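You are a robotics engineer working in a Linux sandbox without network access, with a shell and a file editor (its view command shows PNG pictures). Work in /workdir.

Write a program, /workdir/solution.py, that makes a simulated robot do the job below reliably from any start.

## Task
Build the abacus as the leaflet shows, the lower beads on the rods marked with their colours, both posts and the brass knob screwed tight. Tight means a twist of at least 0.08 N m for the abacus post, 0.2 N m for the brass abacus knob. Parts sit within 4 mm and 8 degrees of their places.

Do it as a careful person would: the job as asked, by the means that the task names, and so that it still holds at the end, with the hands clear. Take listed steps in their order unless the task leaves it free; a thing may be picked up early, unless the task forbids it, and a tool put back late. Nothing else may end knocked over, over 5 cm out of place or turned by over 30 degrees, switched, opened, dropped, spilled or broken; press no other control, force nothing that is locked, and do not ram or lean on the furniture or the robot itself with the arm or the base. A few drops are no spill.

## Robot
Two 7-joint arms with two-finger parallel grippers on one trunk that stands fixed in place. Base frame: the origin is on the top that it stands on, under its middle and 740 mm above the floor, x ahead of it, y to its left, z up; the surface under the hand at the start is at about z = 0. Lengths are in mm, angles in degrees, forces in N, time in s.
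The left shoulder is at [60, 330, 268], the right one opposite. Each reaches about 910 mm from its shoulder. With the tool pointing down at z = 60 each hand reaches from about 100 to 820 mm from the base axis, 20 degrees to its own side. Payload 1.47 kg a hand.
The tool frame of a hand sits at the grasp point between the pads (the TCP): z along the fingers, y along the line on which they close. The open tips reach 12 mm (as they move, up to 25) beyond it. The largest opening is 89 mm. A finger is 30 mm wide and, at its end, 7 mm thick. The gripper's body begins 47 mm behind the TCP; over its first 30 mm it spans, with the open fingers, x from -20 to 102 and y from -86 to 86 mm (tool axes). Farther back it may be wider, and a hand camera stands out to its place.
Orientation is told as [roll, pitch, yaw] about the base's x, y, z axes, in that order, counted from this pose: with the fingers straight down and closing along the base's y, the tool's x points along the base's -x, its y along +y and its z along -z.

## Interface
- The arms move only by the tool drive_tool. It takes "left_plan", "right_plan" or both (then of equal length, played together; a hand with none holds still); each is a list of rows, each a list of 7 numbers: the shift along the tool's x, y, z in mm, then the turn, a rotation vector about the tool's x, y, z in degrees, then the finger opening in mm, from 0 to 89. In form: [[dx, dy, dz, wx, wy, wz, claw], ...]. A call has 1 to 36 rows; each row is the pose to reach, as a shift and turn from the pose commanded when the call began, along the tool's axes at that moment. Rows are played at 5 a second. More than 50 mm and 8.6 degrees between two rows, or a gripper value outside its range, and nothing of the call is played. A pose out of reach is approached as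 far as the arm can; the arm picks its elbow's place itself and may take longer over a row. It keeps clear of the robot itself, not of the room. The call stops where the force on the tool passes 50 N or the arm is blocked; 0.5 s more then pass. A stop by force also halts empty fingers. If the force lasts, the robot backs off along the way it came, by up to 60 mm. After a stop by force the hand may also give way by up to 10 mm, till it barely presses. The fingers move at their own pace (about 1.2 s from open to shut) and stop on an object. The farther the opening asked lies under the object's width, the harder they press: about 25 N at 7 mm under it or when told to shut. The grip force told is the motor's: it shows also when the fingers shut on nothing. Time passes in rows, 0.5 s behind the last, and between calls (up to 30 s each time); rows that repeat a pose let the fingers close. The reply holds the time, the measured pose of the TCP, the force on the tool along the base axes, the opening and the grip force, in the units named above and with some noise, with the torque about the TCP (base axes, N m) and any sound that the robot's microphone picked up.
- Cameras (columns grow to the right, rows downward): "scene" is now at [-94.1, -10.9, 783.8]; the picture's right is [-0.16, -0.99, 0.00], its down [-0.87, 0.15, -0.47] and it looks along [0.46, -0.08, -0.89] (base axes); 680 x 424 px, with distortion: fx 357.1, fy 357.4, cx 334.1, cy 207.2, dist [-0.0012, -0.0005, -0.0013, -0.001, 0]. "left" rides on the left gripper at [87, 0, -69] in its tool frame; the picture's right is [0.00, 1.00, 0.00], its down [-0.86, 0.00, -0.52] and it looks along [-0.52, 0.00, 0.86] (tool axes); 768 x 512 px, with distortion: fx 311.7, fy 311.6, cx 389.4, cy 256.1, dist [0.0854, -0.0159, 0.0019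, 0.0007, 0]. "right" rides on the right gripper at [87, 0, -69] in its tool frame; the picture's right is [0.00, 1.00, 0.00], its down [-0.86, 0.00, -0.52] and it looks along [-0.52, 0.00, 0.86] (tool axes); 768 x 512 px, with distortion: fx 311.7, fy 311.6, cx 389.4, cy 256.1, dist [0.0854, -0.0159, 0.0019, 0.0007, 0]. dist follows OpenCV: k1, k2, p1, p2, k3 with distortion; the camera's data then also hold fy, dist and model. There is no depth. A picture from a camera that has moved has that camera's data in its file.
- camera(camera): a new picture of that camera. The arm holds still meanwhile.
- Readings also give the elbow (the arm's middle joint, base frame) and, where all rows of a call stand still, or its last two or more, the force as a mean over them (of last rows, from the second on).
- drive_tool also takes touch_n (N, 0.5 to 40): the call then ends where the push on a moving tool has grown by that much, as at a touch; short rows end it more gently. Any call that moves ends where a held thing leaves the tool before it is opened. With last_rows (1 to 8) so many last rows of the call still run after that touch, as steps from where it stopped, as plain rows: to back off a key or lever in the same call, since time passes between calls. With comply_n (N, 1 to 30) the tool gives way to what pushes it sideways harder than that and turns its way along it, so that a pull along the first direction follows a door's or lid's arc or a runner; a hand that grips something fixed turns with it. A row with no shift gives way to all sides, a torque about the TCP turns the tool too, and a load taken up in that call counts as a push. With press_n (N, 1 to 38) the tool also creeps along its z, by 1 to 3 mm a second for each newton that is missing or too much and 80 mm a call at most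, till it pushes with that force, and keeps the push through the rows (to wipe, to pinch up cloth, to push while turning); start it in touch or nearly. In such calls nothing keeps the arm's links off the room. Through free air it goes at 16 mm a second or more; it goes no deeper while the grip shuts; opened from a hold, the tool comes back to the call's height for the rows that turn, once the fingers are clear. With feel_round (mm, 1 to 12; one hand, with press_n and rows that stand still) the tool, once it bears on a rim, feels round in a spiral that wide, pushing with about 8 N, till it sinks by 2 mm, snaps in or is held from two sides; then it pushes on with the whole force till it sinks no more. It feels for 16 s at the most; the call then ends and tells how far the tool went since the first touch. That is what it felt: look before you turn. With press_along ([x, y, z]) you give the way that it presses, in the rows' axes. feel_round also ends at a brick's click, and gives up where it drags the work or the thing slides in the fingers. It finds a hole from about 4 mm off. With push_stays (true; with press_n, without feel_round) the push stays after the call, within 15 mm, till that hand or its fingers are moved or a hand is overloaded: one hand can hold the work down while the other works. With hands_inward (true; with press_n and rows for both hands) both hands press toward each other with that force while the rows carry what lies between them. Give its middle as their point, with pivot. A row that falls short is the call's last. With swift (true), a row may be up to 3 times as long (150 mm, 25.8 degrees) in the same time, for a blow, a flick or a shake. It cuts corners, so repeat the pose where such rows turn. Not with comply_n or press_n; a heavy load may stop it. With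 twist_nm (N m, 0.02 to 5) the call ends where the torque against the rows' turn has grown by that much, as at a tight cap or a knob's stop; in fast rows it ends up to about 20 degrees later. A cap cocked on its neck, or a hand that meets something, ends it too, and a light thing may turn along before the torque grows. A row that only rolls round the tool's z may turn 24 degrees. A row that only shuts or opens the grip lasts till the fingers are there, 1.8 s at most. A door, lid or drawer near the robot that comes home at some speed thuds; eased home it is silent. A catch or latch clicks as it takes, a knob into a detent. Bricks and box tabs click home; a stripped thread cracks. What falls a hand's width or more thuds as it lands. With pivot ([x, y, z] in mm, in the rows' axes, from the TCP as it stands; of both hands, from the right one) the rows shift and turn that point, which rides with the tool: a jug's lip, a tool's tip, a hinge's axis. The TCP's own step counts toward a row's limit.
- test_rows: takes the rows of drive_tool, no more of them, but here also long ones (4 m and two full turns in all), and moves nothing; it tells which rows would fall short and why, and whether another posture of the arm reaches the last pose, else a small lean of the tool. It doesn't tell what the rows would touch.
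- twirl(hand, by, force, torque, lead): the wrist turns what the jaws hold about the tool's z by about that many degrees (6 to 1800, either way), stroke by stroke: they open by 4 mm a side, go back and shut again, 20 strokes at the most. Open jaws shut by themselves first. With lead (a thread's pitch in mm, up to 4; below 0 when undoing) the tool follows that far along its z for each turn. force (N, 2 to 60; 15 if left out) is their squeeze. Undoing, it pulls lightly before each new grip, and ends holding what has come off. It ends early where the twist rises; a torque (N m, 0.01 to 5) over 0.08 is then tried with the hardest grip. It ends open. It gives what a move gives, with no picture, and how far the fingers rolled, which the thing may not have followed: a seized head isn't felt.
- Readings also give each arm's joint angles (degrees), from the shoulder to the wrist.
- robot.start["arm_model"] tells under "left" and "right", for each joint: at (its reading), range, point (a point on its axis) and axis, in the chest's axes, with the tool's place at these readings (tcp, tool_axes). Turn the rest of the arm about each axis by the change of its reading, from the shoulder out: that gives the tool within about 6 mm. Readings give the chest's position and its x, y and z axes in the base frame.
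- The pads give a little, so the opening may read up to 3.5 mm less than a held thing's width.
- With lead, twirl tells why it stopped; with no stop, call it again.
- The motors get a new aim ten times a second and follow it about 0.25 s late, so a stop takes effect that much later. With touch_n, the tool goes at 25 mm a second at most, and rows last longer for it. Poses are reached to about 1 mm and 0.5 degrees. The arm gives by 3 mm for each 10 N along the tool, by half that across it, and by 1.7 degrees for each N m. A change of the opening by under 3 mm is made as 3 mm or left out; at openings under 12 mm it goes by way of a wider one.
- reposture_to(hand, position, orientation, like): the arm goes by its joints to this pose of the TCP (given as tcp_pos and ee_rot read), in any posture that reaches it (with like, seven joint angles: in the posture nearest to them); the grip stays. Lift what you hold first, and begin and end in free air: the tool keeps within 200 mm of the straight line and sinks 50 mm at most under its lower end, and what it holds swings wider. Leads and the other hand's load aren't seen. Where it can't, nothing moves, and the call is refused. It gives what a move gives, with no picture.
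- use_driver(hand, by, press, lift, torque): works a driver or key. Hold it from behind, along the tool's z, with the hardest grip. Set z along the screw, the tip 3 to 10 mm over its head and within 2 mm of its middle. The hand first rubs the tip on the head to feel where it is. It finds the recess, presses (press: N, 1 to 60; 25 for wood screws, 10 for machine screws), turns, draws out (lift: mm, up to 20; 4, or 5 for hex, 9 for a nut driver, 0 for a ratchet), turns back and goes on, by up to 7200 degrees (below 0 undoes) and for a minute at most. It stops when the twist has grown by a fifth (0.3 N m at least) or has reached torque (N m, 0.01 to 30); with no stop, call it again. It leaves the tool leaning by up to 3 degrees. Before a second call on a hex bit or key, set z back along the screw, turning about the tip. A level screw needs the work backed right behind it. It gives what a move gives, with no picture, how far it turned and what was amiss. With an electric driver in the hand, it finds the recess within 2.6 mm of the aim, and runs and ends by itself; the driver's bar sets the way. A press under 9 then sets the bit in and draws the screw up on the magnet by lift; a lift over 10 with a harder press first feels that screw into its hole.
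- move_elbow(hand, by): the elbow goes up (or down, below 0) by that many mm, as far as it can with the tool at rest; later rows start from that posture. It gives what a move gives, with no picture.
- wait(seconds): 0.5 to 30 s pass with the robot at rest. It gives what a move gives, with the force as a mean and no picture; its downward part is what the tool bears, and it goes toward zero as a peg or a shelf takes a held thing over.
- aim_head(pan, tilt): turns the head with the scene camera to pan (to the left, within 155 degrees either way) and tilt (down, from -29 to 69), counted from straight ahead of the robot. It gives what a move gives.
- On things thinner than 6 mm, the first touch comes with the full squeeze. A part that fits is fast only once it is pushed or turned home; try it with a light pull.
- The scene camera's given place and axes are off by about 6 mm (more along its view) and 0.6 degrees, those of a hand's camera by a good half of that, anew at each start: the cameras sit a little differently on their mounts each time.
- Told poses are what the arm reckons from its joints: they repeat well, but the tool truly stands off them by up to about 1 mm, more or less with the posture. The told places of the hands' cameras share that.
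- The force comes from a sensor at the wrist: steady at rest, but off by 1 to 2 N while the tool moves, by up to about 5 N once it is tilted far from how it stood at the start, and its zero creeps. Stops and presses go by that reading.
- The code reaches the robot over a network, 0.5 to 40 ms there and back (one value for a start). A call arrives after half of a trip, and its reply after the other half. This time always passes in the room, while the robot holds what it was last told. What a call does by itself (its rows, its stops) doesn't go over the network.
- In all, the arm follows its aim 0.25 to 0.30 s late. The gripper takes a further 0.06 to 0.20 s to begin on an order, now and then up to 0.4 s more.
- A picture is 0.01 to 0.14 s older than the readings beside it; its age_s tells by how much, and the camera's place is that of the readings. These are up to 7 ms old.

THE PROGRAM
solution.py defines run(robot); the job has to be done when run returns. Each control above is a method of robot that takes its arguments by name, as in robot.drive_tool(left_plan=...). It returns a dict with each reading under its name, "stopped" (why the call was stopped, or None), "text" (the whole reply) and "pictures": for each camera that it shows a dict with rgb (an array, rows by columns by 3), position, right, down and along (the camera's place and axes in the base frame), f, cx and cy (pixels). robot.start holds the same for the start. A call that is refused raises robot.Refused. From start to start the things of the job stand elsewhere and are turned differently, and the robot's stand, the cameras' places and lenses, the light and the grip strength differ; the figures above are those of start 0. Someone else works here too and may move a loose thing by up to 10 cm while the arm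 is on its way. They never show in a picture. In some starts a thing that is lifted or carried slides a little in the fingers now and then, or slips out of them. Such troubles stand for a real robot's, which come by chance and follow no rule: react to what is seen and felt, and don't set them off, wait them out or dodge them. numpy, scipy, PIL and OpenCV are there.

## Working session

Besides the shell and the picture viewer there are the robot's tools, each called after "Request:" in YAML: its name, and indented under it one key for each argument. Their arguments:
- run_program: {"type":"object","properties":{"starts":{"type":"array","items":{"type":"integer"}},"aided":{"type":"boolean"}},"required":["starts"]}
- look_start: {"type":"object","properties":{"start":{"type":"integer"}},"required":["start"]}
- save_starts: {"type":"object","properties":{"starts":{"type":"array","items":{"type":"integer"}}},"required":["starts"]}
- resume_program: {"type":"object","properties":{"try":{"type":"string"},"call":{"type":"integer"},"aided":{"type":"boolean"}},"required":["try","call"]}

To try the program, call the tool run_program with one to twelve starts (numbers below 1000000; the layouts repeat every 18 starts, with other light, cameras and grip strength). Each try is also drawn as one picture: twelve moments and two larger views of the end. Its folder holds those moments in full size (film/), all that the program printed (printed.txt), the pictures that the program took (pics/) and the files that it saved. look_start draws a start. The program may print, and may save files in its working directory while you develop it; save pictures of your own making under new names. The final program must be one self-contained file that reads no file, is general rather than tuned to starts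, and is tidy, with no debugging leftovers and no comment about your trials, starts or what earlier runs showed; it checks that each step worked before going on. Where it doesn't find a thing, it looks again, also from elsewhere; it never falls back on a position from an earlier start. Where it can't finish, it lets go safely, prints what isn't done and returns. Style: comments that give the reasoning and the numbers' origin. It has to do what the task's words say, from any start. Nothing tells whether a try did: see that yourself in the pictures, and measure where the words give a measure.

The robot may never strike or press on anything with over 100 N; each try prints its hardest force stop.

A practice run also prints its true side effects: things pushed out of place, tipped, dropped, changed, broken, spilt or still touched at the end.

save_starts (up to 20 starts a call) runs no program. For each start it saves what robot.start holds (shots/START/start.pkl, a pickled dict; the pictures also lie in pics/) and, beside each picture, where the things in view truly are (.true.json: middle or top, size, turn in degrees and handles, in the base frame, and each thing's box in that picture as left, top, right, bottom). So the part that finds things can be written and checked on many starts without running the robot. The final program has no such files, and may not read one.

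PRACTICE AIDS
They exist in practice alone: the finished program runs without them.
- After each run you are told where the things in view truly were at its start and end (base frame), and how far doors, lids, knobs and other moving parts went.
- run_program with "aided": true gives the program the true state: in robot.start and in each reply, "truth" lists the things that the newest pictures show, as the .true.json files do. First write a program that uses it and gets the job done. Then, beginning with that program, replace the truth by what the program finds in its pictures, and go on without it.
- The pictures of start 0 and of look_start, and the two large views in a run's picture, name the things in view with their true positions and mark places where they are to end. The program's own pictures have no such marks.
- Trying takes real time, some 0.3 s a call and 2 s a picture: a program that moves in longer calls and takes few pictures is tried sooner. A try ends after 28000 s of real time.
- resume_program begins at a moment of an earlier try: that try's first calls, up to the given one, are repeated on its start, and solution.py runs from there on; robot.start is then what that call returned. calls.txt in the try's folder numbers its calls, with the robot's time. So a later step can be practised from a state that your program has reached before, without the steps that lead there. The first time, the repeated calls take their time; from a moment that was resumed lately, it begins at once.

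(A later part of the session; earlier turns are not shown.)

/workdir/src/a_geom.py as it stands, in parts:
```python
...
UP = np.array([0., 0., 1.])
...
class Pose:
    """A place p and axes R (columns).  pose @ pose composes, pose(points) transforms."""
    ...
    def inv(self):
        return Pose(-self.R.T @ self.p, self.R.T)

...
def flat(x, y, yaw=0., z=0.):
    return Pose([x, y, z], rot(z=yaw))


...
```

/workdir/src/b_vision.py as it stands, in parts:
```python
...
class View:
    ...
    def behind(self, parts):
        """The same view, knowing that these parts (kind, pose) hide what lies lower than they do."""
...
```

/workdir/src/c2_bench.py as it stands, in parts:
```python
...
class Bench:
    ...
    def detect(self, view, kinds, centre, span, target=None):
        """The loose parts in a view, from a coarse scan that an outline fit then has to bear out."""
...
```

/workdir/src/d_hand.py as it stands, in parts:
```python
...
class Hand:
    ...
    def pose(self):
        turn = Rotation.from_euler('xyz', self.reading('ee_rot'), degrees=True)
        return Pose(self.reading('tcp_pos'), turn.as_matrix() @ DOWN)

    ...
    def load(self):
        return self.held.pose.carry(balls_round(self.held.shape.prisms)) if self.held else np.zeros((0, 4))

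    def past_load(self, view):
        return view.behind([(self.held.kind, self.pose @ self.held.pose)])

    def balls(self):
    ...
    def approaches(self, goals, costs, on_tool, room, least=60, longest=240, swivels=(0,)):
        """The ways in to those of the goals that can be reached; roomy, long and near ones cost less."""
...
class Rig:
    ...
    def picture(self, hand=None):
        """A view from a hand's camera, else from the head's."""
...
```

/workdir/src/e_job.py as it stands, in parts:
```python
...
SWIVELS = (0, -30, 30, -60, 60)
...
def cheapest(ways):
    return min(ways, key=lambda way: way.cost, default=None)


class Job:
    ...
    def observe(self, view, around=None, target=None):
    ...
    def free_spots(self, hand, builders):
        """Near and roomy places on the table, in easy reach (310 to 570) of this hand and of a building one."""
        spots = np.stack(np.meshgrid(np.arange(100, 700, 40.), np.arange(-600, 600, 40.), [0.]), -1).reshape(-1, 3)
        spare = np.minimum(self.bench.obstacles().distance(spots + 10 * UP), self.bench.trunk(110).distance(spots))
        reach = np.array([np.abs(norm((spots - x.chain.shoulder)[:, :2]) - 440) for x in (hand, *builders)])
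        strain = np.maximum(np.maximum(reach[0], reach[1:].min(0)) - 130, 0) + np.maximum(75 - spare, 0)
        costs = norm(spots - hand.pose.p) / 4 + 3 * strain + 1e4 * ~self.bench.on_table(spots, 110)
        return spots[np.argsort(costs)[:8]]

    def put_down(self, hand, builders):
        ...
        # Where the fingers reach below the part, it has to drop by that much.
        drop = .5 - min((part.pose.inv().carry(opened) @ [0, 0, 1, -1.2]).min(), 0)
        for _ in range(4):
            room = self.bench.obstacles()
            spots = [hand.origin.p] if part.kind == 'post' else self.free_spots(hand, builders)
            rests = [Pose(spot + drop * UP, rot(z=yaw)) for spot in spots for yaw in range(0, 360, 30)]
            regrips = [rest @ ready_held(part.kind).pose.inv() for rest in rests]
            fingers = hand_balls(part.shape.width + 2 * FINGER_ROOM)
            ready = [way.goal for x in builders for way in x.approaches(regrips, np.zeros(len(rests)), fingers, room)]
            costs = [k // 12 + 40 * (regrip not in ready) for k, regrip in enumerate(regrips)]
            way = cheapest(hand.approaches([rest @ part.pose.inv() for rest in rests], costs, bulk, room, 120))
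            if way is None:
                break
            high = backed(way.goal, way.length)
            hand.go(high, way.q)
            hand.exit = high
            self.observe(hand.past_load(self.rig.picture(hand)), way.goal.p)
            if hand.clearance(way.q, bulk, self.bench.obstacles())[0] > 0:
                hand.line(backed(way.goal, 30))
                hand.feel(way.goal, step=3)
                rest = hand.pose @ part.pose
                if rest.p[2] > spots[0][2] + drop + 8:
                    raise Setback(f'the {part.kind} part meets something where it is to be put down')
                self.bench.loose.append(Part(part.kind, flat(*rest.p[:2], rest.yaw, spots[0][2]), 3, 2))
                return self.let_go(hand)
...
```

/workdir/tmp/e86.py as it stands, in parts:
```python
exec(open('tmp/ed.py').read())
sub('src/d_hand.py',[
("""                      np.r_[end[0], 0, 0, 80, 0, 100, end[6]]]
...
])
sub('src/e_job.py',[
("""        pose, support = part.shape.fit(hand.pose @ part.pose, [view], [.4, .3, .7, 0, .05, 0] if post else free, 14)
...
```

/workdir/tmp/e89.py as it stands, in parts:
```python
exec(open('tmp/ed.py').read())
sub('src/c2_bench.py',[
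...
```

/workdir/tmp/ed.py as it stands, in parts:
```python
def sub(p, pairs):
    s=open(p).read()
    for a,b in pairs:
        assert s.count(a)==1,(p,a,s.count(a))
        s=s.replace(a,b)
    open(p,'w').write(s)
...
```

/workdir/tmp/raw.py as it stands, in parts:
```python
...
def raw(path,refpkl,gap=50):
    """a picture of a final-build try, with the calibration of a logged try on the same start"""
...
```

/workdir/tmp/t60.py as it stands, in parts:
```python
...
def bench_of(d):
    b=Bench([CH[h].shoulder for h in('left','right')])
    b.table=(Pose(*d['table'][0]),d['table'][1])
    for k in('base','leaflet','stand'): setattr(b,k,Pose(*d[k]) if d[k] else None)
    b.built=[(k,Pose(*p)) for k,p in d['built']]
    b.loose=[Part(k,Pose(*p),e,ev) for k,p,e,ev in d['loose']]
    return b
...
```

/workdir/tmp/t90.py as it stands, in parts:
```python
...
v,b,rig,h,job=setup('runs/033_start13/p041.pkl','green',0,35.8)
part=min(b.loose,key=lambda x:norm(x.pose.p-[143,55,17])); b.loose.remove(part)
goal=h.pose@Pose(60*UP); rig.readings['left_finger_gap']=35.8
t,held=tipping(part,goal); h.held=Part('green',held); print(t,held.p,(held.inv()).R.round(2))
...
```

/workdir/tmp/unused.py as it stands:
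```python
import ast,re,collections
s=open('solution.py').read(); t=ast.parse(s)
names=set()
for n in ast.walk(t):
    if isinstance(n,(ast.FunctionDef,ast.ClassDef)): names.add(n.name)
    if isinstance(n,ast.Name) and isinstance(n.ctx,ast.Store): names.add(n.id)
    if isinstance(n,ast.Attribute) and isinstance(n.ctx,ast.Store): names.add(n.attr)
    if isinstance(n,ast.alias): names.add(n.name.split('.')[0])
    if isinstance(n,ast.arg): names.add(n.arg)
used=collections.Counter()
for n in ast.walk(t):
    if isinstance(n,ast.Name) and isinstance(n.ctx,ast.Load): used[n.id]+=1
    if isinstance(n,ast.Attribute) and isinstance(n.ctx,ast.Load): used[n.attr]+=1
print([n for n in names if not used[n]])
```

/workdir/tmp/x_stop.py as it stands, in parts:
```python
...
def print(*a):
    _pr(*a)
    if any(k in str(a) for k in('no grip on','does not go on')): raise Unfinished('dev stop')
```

View /workdir/tmp/o.png

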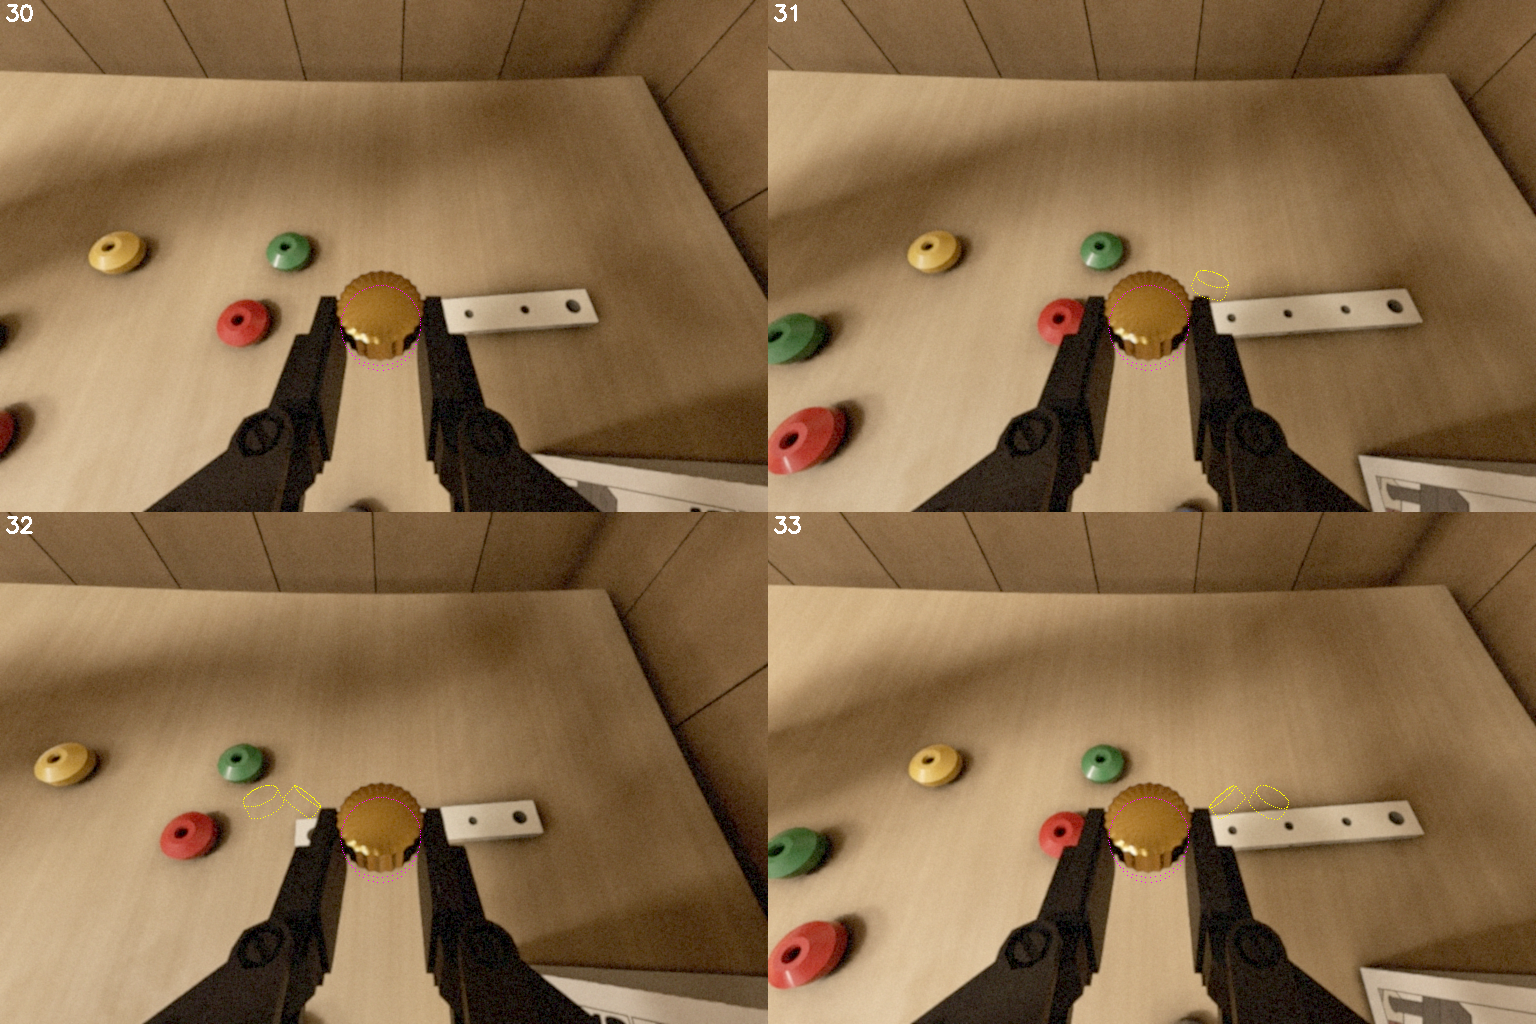

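```bash
cd /workdir; cat > tmp/e1.py <<'E'
exec(open('tmp/ed.py').read())
sub('src/d_hand.py',[("""    def past_load(self, view):
        return view.behind([(self.held.kind, self.pose @ self.held.pose)])
""","""    def past_load(self, view, doubt=0):
        \"\"\"The view without the held part, whose place along the pads may be off by the doubt.\"\"\"
        return view.behind((self.held.kind, self.pose @ flat(x, 0) @ self.held.pose) for x in {-doubt, 0, doubt})
""")])
sub('src/e_job.py',[("self.observe(hand.past_load(self.rig.picture(hand)), way.goal.p)","self.observe(hand.past_load(self.rig.picture(hand), 10), way.goal.p)"),
("        return spots[np.argsort(costs)[:8]]\n","        return spots[np.argsort(costs)[np.r_[:8, 8:72:4]]]      # a leaning tool may need one further off\n"),
("""            way = cheapest(hand.approaches([rest @ part.pose.inv() for rest in rests], costs, bulk, room, 120))
""","""            goals = [rest @ part.pose.inv() for rest in rests]
            way = cheapest(hand.approaches(goals, costs, bulk, room, 120, swivels=SWIVELS))
""")])
E
python3 tmp/e1.py; ./mk.sh final; time python3 tmp/t90.py
cat > tmp/t91.py <<'E'
exec(open('tmp/raw.py').read())
for n in (30,31,32,33):
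    v=load(f'runs/033_start1/p0{n}.pkl'); b=bench_of(v.d); b.lost={'knob'}
    k,p=v.d['held']; 
    for doubt in (0,10):
        w=v.behind((k,v.tool@flat(x,0)@Pose(*p)) for x in {-doubt,0,doubt})
        print(n,doubt,[(x.kind,x.pose.p.round(),round(x.evidence,2)) for x in b.detect(w,['knob'],(v.tool@Pose(240*UP)).p[:2],(190,190))])
E
python3 tmp/t91.py
```

```text
1852 solution.py
25 [-7.3   0.41 28.38] [[-0.53  0.   -0.85]
 [ 0.    1.    0.  ]
 [ 0.85  0.   -0.53]]
-3.269518028682042 -2.529518028682042
288 reach 251 clear 212 [92.54 92.53 92.52 91.12 91.05 90.95 90.43 87.83] ways 80
288 reach 49 clear 12 [66.43 57.78 54.38 42.33 26.53 26.43 21.25 21.15] ways 24
GO [267.78 126.45 152.18]
30 0 [('knob', array([485., 331.,  14.]), np.float64(0.26)), ('knob', array([506., 331.,  14.]), np.float64(0.23))]
30 10 []
31 0 [('knob', array([465., 331.,  14.]), np.float64(0.23))]
31 10 []
32 0 [('knob', array([528., 333.,  14.]), np.float64(0.26)), ('knob', array([545., 331.,  14.]), np.float64(0.25))]
32 10 []
33 0 [('knob', array([276., 379.,  17.]), np.float64(0.32)), ('knob', array([447., 333.,  14.]), np.float64(0.25)), ('knob', array([465., 332.,  14.]), np.float64(0.23))]
33 10 [('knob', array([276., 379.,  17.]), np.float64(0.32))]
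real	0m1.413s
user	0m1.534s
sys	0m0.076s
```

```bash
cd /workdir; cat > tmp/e2.py <<'E'
exec(open('tmp/ed.py').read())
sub('src/e_job.py',[("""            ready = [way.goal for x in builders for way in x.approaches(regrips, np.zeros(len(rests)), fingers, room)]
            costs = [k // 12 + 40 * (regrip not in ready) for k, regrip in enumerate(regrips)]
""","""            ranks = np.arange(len(rests)) // 12
            ready = [way.goal for x in builders for way in x.approaches(regrips, ranks, fingers, room)]
            costs = ranks + [40 * (regrip not in ready) for regrip in regrips]
""")])
E
python3 tmp/e2.py; ./mk.sh final; python3 tmp/t90.py | tail -3; cat src/a_geom.py src/b2_parts.py
```

```text
1853 solution.py
288 reach 251 clear 212 [92.54 92.53 92.52 91.12 91.05 90.95 90.43 87.83] ways 80
288 reach 49 clear 12 [66.43 57.78 54.38 42.33 26.53 26.43 21.25 21.15] ways 24
GO [267.78 126.45 152.18]
"""Builds the toy abacus: two posts, twelve lower beads, the beam, three red beads, the rail, the knob.

Every part is found in a survey, measured from close by, gripped, measured again in the fingers
against the base, lowered with a touch guard and looked at once it is in place.  Units: mm, degrees, N.
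"""
import contextlib
import copy
import functools
import itertools
from collections import Counter, namedtuple

import cv2
import numpy as np
from scipy.spatial.transform import Rotation

# ---------------------------------------------------------------------------------- geometry

DOWN = np.diag([-1., 1., -1.])      # the tool's axes at orientation [0, 0, 0]
UP = np.array([0., 0., 1.])


def rot(x=0., y=0., z=0.):
    return Rotation.from_rotvec([x, y, z], degrees=True).as_matrix()


def orthonormal(m):
    u, _, v = np.linalg.svd(np.array(m, float))
    return u @ v


def norm(v):
    return np.linalg.norm(v, axis=-1)


def ramp(x, lo, hi):
    """0 at lo, 1 at hi, linear between."""
    return np.clip((x - lo) / (hi - lo), 0, 1)


class Pose:
    """A place p and axes R (columns).  pose @ pose composes, pose(points) transforms."""

    def __init__(self, p=(0, 0, 0), R=np.eye(3)):
        self.p, self.R = np.array(p, float), R

    def __matmul__(self, other):
        return Pose(self(other.p), self.R @ other.R)

    def __call__(self, points):
        return np.asarray(points, float) @ self.R.T + self.p

    def inv(self):
        return Pose(-self.R.T @ self.p, self.R.T)

    def moved(self, shift):
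        return Pose(self.p + shift, self.R)

    def nudged(self, step):
        """Shifted and turned by six numbers in its own axes."""
        return self @ Pose(step[:3], rot(*step[3:]))

    def step_to(self, other):
        """The six numbers that nudge this pose into the other."""
        way = self.inv() @ other
        return np.r_[way.p, Rotation.from_matrix(way.R).as_rotvec(degrees=True)]

    def near(self, other, distance, angle):
        step = self.step_to(other)
        return norm(step[:3]) < distance and norm(step[3:]) < angle

    def carry(self, balls):
        """Transforms balls, given as rows of x, y, z and radius."""
        return np.c_[self(balls[:, :3]), balls[:, 3]]

    @property
    def yaw(self):
        return np.degrees(np.arctan2(self.R[1, 0], self.R[0, 0]))

    @property
    def tilt(self):
        return np.degrees(np.arccos(np.clip(self.R[2, 2], -1, 1)))


def flat(x, y, yaw=0., z=0.):
    return Pose([x, y, z], rot(z=yaw))


def block(length, width, z0, z1, x=0., y=0., corner=0.):
    """An upright prism over a rectangle with round corners: pose, half sizes, corner radius."""
    return Pose([x, y, (z0 + z1) / 2]), np.array([length, width, z1 - z0]) / 2, corner


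def drum(diameter, z0, z1, x=0., y=0.):
    return block(diameter, diameter, z0, z1, x, y, diameter / 2)


def corners(prism):
    pose, half, r = prism
    a = np.radians(np.arange(7.5, 360, 15))
    way = np.stack([np.cos(a), np.sin(a)], 1)
    xy = np.sign(way) * (half[:2] - r) + r * way
    return pose(np.vstack([np.c_[xy, np.full(len(a), z)] for z in (-half[2], half[2])]))


def balls_round(prisms):
    """A row of balls along each prism's longest side that about encloses it."""
    rows = []
    for pose, half, corner in prisms:
        long = half.argmax()
        radius = half[:2].max() + 1.5 if corner else norm(np.delete(half, long)) + 1
        end = max(half[long] - radius / 2, 0) if half[long] > radius else 0
        centres = np.outer(np.linspace(-end, end, int(2 * end / max(radius, 10)) + 1), np.eye(3)[long])
        rows.append(pose.carry(np.c_[centres, np.full(len(centres), radius)]))
    return np.vstack(rows)


def rim_distance(xy, half, r):
    """Signed distance to a rectangle with round corners."""
    d = np.abs(xy) - half + np.asarray(r)[..., None]
    return norm(np.maximum(d, 0)) + np.minimum(d.max(-1), 0) - r


class Solids:
    """Prisms to keep clear of, each with the margin that it asks for."""

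    def __init__(self, items=()):
        self.items = list(items)

    def add(self, pose, prisms, margin):
        self.items += [(pose @ own, half, r, margin) for own, half, r in prisms]
        return self

    def distance(self, points):
        """Distance of each point to the nearest prism, less its margin."""
        points = np.asarray(points, np.float32)
        best = np.full(points.shape[:-1], 1e3, np.float32)
        for pose, half, r, margin in self.items:
            local = np.abs((points - pose.p.astype(np.float32)) @ pose.R.astype(np.float32))
            near = (local < half + margin + 120).all(-1)     # no ball of the robot is this large
            if near.any():
                local = local[near]
                d = np.stack([rim_distance(local[:, :2], half[:2], r), local[:, 2] - half[2]], -1)
                d = norm(np.maximum(d, 0)) + np.minimum(d.max(-1), 0) - margin
                best[near] = np.minimum(best[near], d)
        return best

    def hide(self, eye, point):
        """Whether the line of sight from the eye to the point meets a prism."""
        return self.distance(np.linspace(point, eye, int(norm(eye - point) / 4) + 2)).min() < 0


# ------------------------------------------------------------------------------------- parts
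# All sizes were measured in calibrated pictures.  A part's axes sit at the middle of its
# underside, x along its length.

def lathe(*profile, x=0.):
    """Vertices of a turned piece from (diameter, height) pairs."""
    return np.vstack([corners(drum(d, z, z, x))[:24] for d, z in profile])


def rings(*profile, x=0.):
    """Creases and rims as pieces without a tone, from (diameter, height) pairs."""
    return [(lathe(ring, x=x), None) for ring in profile]


class Shape(namedtuple('Shape', 'prisms silhouette lines tone stencil width hold')):
    """prisms: its bulk.  silhouette, lines: the pieces for a first and for a final fit.
    tone, stencil: what scan looks for.  width: what the fingers close on.
    hold: height of the TCP over its underside when it is gripped.
    """

    @property
    def long(self):
        return self.stencil[0] > self.stencil[1]

    def fit(self, pose, views, free, reach):
        """The silhouette draws the part in; shadow and gloss blur it, so rims and holes have the last word."""
        caught = fit(self.silhouette, pose, views, free, reach)[0]
        starts = [caught, pose]
        if self.long and free[1] > 3:       # a bar's shadow can pass for one of its sides
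            starts += [caught @ flat(0, y) for y in (-3, 3, -6, 6)] + [fit(self.lines, pose, views, free, reach)[0]]
        return best_fit(self.lines, starts, views, free, 3)


RODS, POST_HOLES = (-44, 0, 44), (-81, 81)
ROD_TIPS = (192, 206, 192)
PLATE_TOP, STRIP_TOP, BEAM_SEAT, RAIL_SEAT, KNOB_SEAT = 16, 32, 130, 180, 194
POST_SEAT = 21          # underside of a post's stud when it is screwed home
POST_IN_STAND = 9
BEAD_HEIGHT, KNOB_HEIGHT = 20, 17
LOW_HOLD = 26.5         # the finger tips then clear the table by 2 mm
COLOURS = ('green', 'yellow', 'blue', 'red')
BARS = ('beam', 'rail')


def bar(width, height, tone, holes):
    prism = block(190, width, 0, height)
    lines = [(corners(prism), None)] + [ring for x, d in holes for ring in rings((d, height), x=x)]
    return Shape([prism], [(corners(prism), tone)], lines, tone, (190, width, 0, [height - 4]), width, LOW_HOLD)


def bead(colour):
    silhouette = [(lathe((18, 0), (36, 6), (36, 14), (18, 20)), colour)]
    return Shape([drum(36, 0, 20)], silhouette, silhouette + rings((36, 14), (18, 20), (10.3, 20)),
                 colour, (36, 36, 18, [10]), 36, LOW_HOLD)


KNOB_WALL = [(lathe((27.4, 4), (27.4, 16)), 'yellow')]
POST_SHAFT = [(lathe((16, 11), (16, 109)), 'dim'), (lathe((10, 109), (10, 159)), 'dim')]
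POST_LINES = POST_SHAFT + rings((16, 109)) + [(lathe((5.6, 159), (5.6, 164), (2, 170)), None)]   # seen in the fingers
SHAPES = {colour: bead(colour) for colour in COLOURS}
SHAPES['beam'] = bar(26, 12, 'white', [(x, 7) for x in RODS] + [(x, 11) for x in POST_HOLES])
SHAPES['rail'] = bar(30, 14, 'dark', [(x, 7) for x in RODS + POST_HOLES])
SHAPES['knob'] = Shape([drum(28, 0, 16)], KNOB_WALL, KNOB_WALL + rings((27.4, 16)),
                       'yellow', (27, 27, 13.5, [10]), 27.5, LOW_HOLD)
SHAPES['post'] = Shape([drum(6, 0, 11), drum(16, 11, 109), drum(10, 109, 170)], POST_SHAFT, POST_SHAFT,
                       'dark', (16, 16, 8, range(25, 165, 18)), 10, 159)
# A post that has slipped from the fingers comes to lie on its shaft; here x points to its tip.
FALLEN = Pose([-85, 0, 8], rot(y=90))
FALLEN_LINES = [(FALLEN(vertices), None)
                for vertices, _ in [*POST_SHAFT, POST_LINES[-1], (lathe((6, 0), (6, 11)), None)]]
SHAPES['fallen'] = Shape([block(170, 16, 0, 16)], [(vertices, 'dark') for vertices, _ in FALLEN_LINES[:2]],
                         FALLEN_LINES, 'dark', (156, 14, 0, [8]), 16, LOW_HOLD)


class Tumble(namedtuple('Tumble', 'shape turns free margin')):
    """How a part may lie after a fall.  turns: about its middle, to start a fit from.  free: as for fit.
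    margin: with that freedom even a flat part finds a fit that is better by so much.
    """

    def settle(self, pose, height, view, radii):
        """Fits a pose that is about right, with its lowest point at this height."""
        for radius in radii:
            eye = pose.inv()(view.pose.p) - self.shape.stencil[3][0] * UP
            lines = self.shape.lines if abs(eye[2]) > .35 * norm(eye) else self.shape.silhouette    # no rim shows
            pose, support = fit_resting(lines, pose, height, view, self.free, radius)
        return pose, support - .07 * (height > 0)       # from afar the height hardly shows

    def fits(self, pose, view, reach):
        """Poses and their support, from a flat pose at about the right place."""
        middle = Pose(self.shape.stencil[3][0] * UP)
        for turn, height in itertools.product(self.turns, (0, PERCH)):
            start = pose @ middle @ Pose(R=turn) @ middle.inv()
            start = fit_resting(self.shape.silhouette, start, height, view, [*self.free[:3], 0, 0, 0], reach)[0]
            yield self.settle(start, height, view, (reach / 2 + 2, 3, 3))

    def refit(self, pose, view, reach):
        """The same from an earlier reading.  That one stands unless this view clearly shows otherwise."""
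        lowest = pose(np.vstack([piece for piece, _ in self.shape.silhouette]))[:, 2].min()
        pose, support = self.settle(pose, PERCH * (lowest > PERCH / 2), view, (reach / 2 + 2, 3))
        return pose, support + .13


PERCH = 17      # a part may lie on other parts, which are 12 to 20 high
LEANING = [rot()] + [rot(z=yaw) @ rot(y=tilt) for yaw in range(0, 360, 45) for tilt in (35, 65, 90)]
PITCHED = [rot(y=tilt) for tilt in (0, -7, 7, -14, 14)]
ON_EDGE = [rot(x=90), rot(x=-90)]
KNOB_BODY = [(lathe((17.7, 0), (27.4, 6), (27.4, 16), (2, 18)), 'yellow')]
TUMBLES = {kind: Tumble(SHAPES[kind], LEANING, [6, 6, .5, 15, 15, 15], .2) for kind in COLOURS}
TUMBLES.update({kind: Tumble(SHAPES[kind], turns, [8, 8, .5, 0, 3, 6], .12)
                for kind, turns in (('fallen', PITCHED), ('beam', PITCHED + ON_EDGE), ('rail', PITCHED + ON_EDGE))})
TUMBLES['knob'] = Tumble(SHAPES['knob']._replace(silhouette=KNOB_BODY, lines=KNOB_BODY),
                         [rot(z=yaw) @ rot(y=90) for yaw in range(0, 360, 30)], [6, 6, .5, 0, 0, 15], .13)

LABELS = [block(34.4, 20.4, 16.2, 16.2, x, -29) for x in RODS]
PLATE_PIECES = [(corners(block(219, 89, 0, 14.3, corner=12)), 'black')] + [(corners(x), 'bright') for x in LABELS]
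# Rods and holes are faint, so they only refine a fit; the rods reach up close to the camera.
ROD_PIECES = ([(lathe((6.1, STRIP_TOP), (6.1, 185.5), (1.5, 192), x=x), None) for x in RODS[::2]]
              + [(lathe((6, STRIP_TOP), (6, 204), (4, 206)), None)]
              + [(lathe((7.1, STRIP_TOP), x=x), None) for x in POST_HOLES])
BASE_PRISMS = ([block(220, 90, 0, PLATE_TOP, corner=12), block(190, 30, PLATE_TOP, STRIP_TOP)]
               + [drum(6, STRIP_TOP, tip, x) for x, tip in zip(RODS, ROD_TIPS)])

TABLE_HALF = np.array([440., 650.])
# The leaflet is an A3 sheet that leans back by 30 degrees from its lower edge.
LEAFLET = (Pose([74, 0, 129], rot(y=30)), np.array([.5, 210, 148.5]), 0.)
ON_TABLE = [8, 8, 0, 0, 0, 6]       # a part that lies flat may only shift and turn
```

```bash
cd /workdir; cat src/b_vision.py; python3 tmp/unused.py; awk 'length>120' solution.py
```

```text
# ------------------------------------------------------------------------------------ vision

# The hand's camera in the tool's axes (columns: the picture's right, down and along).
MOUNT = Pose([87, 0, -69], np.array([[0, -.855, -.5186], [1, 0, 0], [0, -.5186, .855]]))
# Until the table's rim is found, only what lies in easy reach before the robot is taken for table.
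NEAR_TABLE = flat(330, 0), np.array([330., 400.])


class View:
    """A picture with its lens and place, and maps of how much each pixel looks like each material."""

    def __init__(self, picture, table, robot, pose=None, error=12.):
        """robot: balls that hide the room.  error: how far the camera may stand off its told place."""
        self.focal = np.array([picture['f'], picture.get('fy', picture['f'])])
        self.middle = np.array([picture['cx'], picture['cy']])
        self.dist = np.array(picture.get('dist', np.zeros(5)), float)
        self.pose = pose or Pose(picture['position'], orthonormal([picture[k] for k in ('right', 'down', 'along')]).T)
        self.error = error
        self.soft = cv2.GaussianBlur(picture['rgb'].astype(np.float32), (0, 0), .7)
        height, width = self.soft.shape[:2]
        self.grid = np.stack(np.meshgrid(np.arange(1.5, width, 4), np.arange(1.5, height, 4)), -1)
        self.free = self.uncovered(robot)
        self.cover = np.full((height, width), -1e3, np.float32)     # what lies below this height is hidden
        self.tones = self.grade(self.table_colour(*table))

    def uncovered(self, balls):
        """A map that is 0 where one of the balls (x, y, z, radius) is in the way, else 1."""
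        centres, radii = (balls[:, :3] - self.pose.p).astype(np.float32), balls[:, 3].astype(np.float32)
        along = self.rays(self.grid).astype(np.float32) @ centres.T
        covered = ((along > 0) & ((centres ** 2).sum(1) - along ** 2 < radii ** 2)).any(-1)
        return cv2.resize(1 - covered.astype(np.float32), self.soft.shape[1::-1])

    def behind(self, parts):
        """The same view, knowing that these parts (kind, pose) hide what lies lower than they do."""
        view = copy.copy(self)
        for kind, pose in parts:
            for points in (pose(corners(prism)) for prism in SHAPES[kind].prisms):
                hull = cv2.convexHull(self.project(points).astype(np.int32))
                layer = cv2.fillConvexPoly(np.full_like(self.cover, -1e3), hull, points[:, 2].min() + 2)
                view.cover = np.maximum(view.cover, cv2.dilate(layer, np.ones((7, 7), np.uint8)))
        return view

    def table_colour(self, pose, half):
        rays = self.rays(self.grid)
        ground = self.pose.p + rays * (self.pose.p[2] / np.maximum(-rays[..., 2:], 1e-3))
        wood = self.sample(self.soft, self.grid)
        on_table = (np.abs(pose.inv()(ground)[..., :2]) < half).all(-1) & (self.sample(self.free, self.grid) > .9)
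        warm = (wood[..., 0] > 1.25 * wood[..., 2]) & (wood.sum(-1) > 120)
        if (on_table & warm).sum() > 200:
            warm &= on_table
        return np.median(wood[warm], 0) if warm.any() else np.float32([160, 130, 85])

    def grade(self, wood):
        """The light's colour and the exposure drop out when a pixel is compared with the table."""
        red, green, blue = cv2.split(np.log((self.soft + 8) / (wood + 8)))
        light = (red + green) / 2
        u = red - green
        v = blue - green - .16 * light      # the table's shadows are yellower by this slope
        tones = {'red': ramp(u, .35, .7),
                 'green': ramp(u, -.2, -.45) * ramp(v, .45, .25),
                 'blue': ramp(v, .45, .75) * ramp(u, -.15, -.35)}
        plain = 1 - np.maximum(np.maximum(tones['red'], tones['green']), tones['blue'])
        tones['yellow'] = ramp(v, -.1, -.28) * ramp(light, -1.6, -1.1) * plain
        tones['white'] = ramp(v, .08, .2) * ramp(light, -.55, -.25) * plain
        tones['dark'] = ramp(v - light, .8, 1.3) * plain
        tones['bright'] = 1 - tones['dark']
        tones['dim'] = ramp(light, -.3, -1.)
        tones['black'] = np.maximum(tones['dark'], ramp(v, .14, .26) * plain)   # gloss turns it grey
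        tones['table'] = np.clip(plain - tones['yellow'] - tones['white'] - tones['dark'], 0, 1)
        tones['top'] = tones['table'] * ramp(light, -.9, -.2)       # the panelling is darker wood
        return tones

    def rays(self, pixels):
        lens = np.array([[self.focal[0], 0, self.middle[0]], [0, self.focal[1], self.middle[1]], [0, 0, 1]])
        xy = cv2.undistortPoints(pixels.reshape(-1, 1, 2), lens, self.dist).reshape(pixels.shape)
        rays = np.concatenate([xy, np.ones_like(xy[..., :1])], -1) @ self.pose.R.T
        return rays / norm(rays)[..., None]

    def project(self, points, camera=None):
        """Pixels of points; what lies behind or far aside lands outside the picture."""
        q = (camera or self.pose).inv()(points)
        depth = np.maximum(q[..., 2], 1)
        x, y = q[..., 0] / depth, q[..., 1] / depth
        r = np.minimum(x * x + y * y, 3.5)
        k1, k2, p1, p2, k3 = self.dist
        gain = 1 + r * (k1 + r * (k2 + r * k3))
        return np.stack([x * gain + 2 * p1 * x * y + p2 * (r + 2 * x * x),
                         y * gain + 2 * p2 * x * y + p1 * (r + 2 * y * y)], -1).clip(-9, 9) * self.focal + self.middle

    @staticmethod
    def sample(image, pixels):
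        return cv2.remap(image, np.atleast_3d(pixels).astype(np.float32), None, cv2.INTER_LINEAR)

    def outline(self, vertices, pose):
        """Points (in the part's axes) round the outline of a convex piece, their pixels and outward normals."""
        q = (self.pose.inv() @ pose)(vertices)
        if q[:, 2].min() < 15:
            return np.zeros((0, 3)), np.zeros((0, 2)), np.zeros((0, 2))
        plane = q[:, :2] / q[:, 2:] * self.focal
        hull = cv2.convexHull(plane.astype(np.float32), returnPoints=False)[:, 0]
        after = np.roll(hull, -1)
        side = plane[after] - plane[hull]
        ends = np.cumsum(norm(side))
        at = np.arange(1, ends[-1], np.clip(ends[-1] / 40, 1.5, 5))
        k = np.searchsorted(ends, at)
        share = 1 - (ends[k] - at) / norm(side)[k]
        points = vertices[hull[k]] + share[:, None] * (vertices[after[k]] - vertices[hull[k]])
        return points, self.project(pose(points)), side[k][:, ::-1] * [1, -1] / norm(side)[k, None]

    def edges(self, pixels, normals, tone, reach):
        """Where, along each normal, the material ends: offsets in pixels, and their weights."""
        steps = np.arange(-reach - 2, reach + 2.1, .5)
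        at = pixels[:, None] + steps[:, None] * normals[:, None]
        # The colour's slope places an edge without bias; the tone, if given, says which edge is meant.
        colour = self.sample(self.soft, at)
        score = norm(colour[:, 5:-3] - colour[:, 3:-5]) * (1 - .4 * (steps[4:-4] / reach) ** 2)
        gate = np.ones_like(score)
        if tone:
            material = self.sample(self.tones[tone], at)
            gate = ramp(material[:, :-8] - material[:, 8:], .1, .55)
        score *= gate
        each, k = np.arange(len(score)), score[:, 1:-1].argmax(1) + 1
        a, b, c = (score[each, k + j] for j in (-1, 0, 1))
        peak = (b >= a) & (b >= c) & (b > 3)
        offsets = steps[4 + k] + .25 * peak * (c - a) / np.maximum(2 * b - a - c, 1e-6)
        return offsets, peak * gate[each, k] * np.minimum(b / 10, 1)

    def level_support(self, pieces, pose):
        """The share of the outline's level stretches that lie on an edge."""
        found, total = 0, 1e-6
        for vertices, tone in pieces:
            _, pixels, normals = self.outline(vertices, pose)
            if len(pixels):
                offsets, weights = self.edges(pixels, normals, tone, 3)
                found += normals[:, 1] ** 2 @ (weights * (np.abs(offsets) < 1.5))
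                total += (normals[:, 1] ** 2).sum()
        return found / total

    def shows_hole(self, point):
        """Whether a level face has a hole about here: a spot far darker than all of a ring of 6.5 round it."""
        spots = point + np.array([(x, y, 0) for x in range(-4, 5) for y in range(-4, 5)])
        ring = np.array([6.5 * rot(z=angle)[0] for angle in range(0, 360, 30)])
        light = self.soft.sum(-1)
        rims = self.sample(light, self.project(spots[:, None] + ring)).min(1)
        return (self.sample(light, self.project(spots)[None])[0] < .45 * rims).any()

    def shows(self, pixels, heights):
        return (self.sample(self.free, pixels[None])[0] > .99) & (self.sample(self.cover, pixels[None])[0] < heights)


def fit(pieces, pose, views, free, reach=6, mount=None):
    """Lays a part's outlines on the edges in the views.

    pieces: (vertices, tone) of convex pieces.  free: how far the pose may be off, along and about
    its own axes (0: fixed).  mount: the same for the camera, where that is to be calibrated too.
    Returns the pose, the share of the visible outline that found its edge, and the camera's correction.
    """
    spread = np.r_[free, np.zeros(6) if mount is None else mount]
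    active = np.flatnonzero(spread)
    told = [view.pose for view in views]
    x, support = np.zeros(12), 0.
    for radius in (reach, max(reach / 2, 2.5), 2.5, 2):
        marks, visible, total = [], 0, 0
        for view, camera in zip(views, told):
            view.pose = camera.nudged(x[6:])
            part, found = pose.nudged(x[:6]), []
            for vertices, tone in pieces:
                points, pixels, normals = view.outline(vertices, part)
                total += len(points)
                if len(points):
                    offsets, weights = view.edges(pixels, normals, tone, radius)
                    seen = view.shows(pixels, part(points)[:, 2] + 1)
                    visible += seen.sum()
                    edges = np.c_[points, normals, (pixels * normals).sum(1) + offsets, weights]
                    found.append(edges[seen & (weights > 0)])
            view.pose = camera
            marks.append(np.vstack(found + [np.zeros((0, 7))]))
        weights = np.concatenate([m[:, 6] for m in marks])
        if len(weights) < 8:
            return pose, 0., np.zeros(6)

        def misses(x):
            part = pose.nudged(x[:6])
            return np.concatenate([(view.project(part(m[:, :3]), camera.nudged(x[6:])) * m[:, 3:5]).sum(1) - m[:, 5]
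                                   for view, camera, m in zip(views, told, marks)])

        miss = misses(x)
        if len(active):
            J = np.stack([(misses(x + .02 * np.eye(12)[k]) - miss) / .02 for k in active], 1)
            step = np.zeros(len(active))
            for scale in (radius, radius / 2, radius / 4, radius / 4):      # stray edges fade out step by step
                w = weights / (1 + ((miss + J @ step) / scale) ** 2) ** 2
                step = -np.linalg.solve(J.T * w @ J + np.diag(spread[active] ** -2),
                                        J.T * w @ miss + x[active] / spread[active] ** 2)
            x[active] += step
            miss = miss + J @ step
        support = weights[np.abs(miss) < 1.2].sum() / max(visible, total / 2)
    return pose.nudged(x[:6]), support, x[6:]


def best_fit(pieces, starts, views, free, reach):
    """The pose and support of the best of the fits from several starts."""
    return max((fit(pieces, start, views, free, reach)[:2] for start in starts), key=lambda pair: pair[1])


def fit_resting(pieces, pose, height, view, free, reach):
    """Slides a part along the line of sight until it rests at this height, and fits it there in level axes."""
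    vertices = pose(np.vstack([piece for piece, _ in pieces]))
    level = Pose((vertices.min(0) + vertices.max(0)) / 2, rot(z=pose.yaw))
    own, sight = level.inv() @ pose, view.pose.p - level.p
    level = level.moved((height - vertices[:, 2].min()) * sight / sight[2])
    level, support, _ = fit([(own(piece), tone) for piece, tone in pieces], level, [view], free, reach)
    return level @ own, support


def scan(view, tone, stencil, centre, span, cell, yaws=(0,), least=.4):
    """Places on the table where a footprint is filled with a tone and its surroundings are not.

    stencil: length, width and corner radius of the footprint, and the heights at which it is looked for.
    Returns (score, pose) pairs, the best first.
    """
    length, width, corner, heights = stencil
    half = np.array([length, width]) / 2
    pad = int((norm(half - corner) + corner) / cell) + 7
    xs, ys = (c + cell * np.arange(-int(s / cell) - pad, int(s / cell) + pad + 1) for c, s in zip(centre, span))
    ground = np.stack(np.meshgrid(xs, ys, [0.], indexing='ij'), -1)[:, :, 0]
    shown = view.free * view.tones[tone]
    filled = np.mean([view.sample(shown, view.project(ground + z * UP)) for z in heights], 0)
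    if filled.max() < least:
        return []
    around = cell * np.stack(np.meshgrid(*[np.arange(-pad, pad + 1)] * 2, indexing='ij'), -1)
    scores = []
    for yaw in yaws:
        d = rim_distance(around @ rot(z=yaw)[:2, :2], half, corner)
        inside, outside = d < -2.5, (d > 2 * cell) & (d < 5 * cell)
        kernel = (inside / inside.sum() - outside / outside.sum()).astype(np.float32)
        scores.append(cv2.filter2D(filled, -1, kernel)[pad:-pad, pad:-pad])
    best, turn = np.max(scores, 0), np.argmax(scores, 0)
    size = 2 * int(max(width, 30) / 2 / cell) + 1
    peaks = np.argwhere((best > least) & (best == cv2.dilate(best, np.ones((size, size), np.uint8))))
    found = [(float(best[i, j]), flat(xs[i + pad], ys[j + pad], yaws[turn[i, j]])) for i, j in peaks]
    return sorted(found, key=lambda pair: -pair[0])
['run', '__call__', '__matmul__', '__init__', '_', 'numpy']
```

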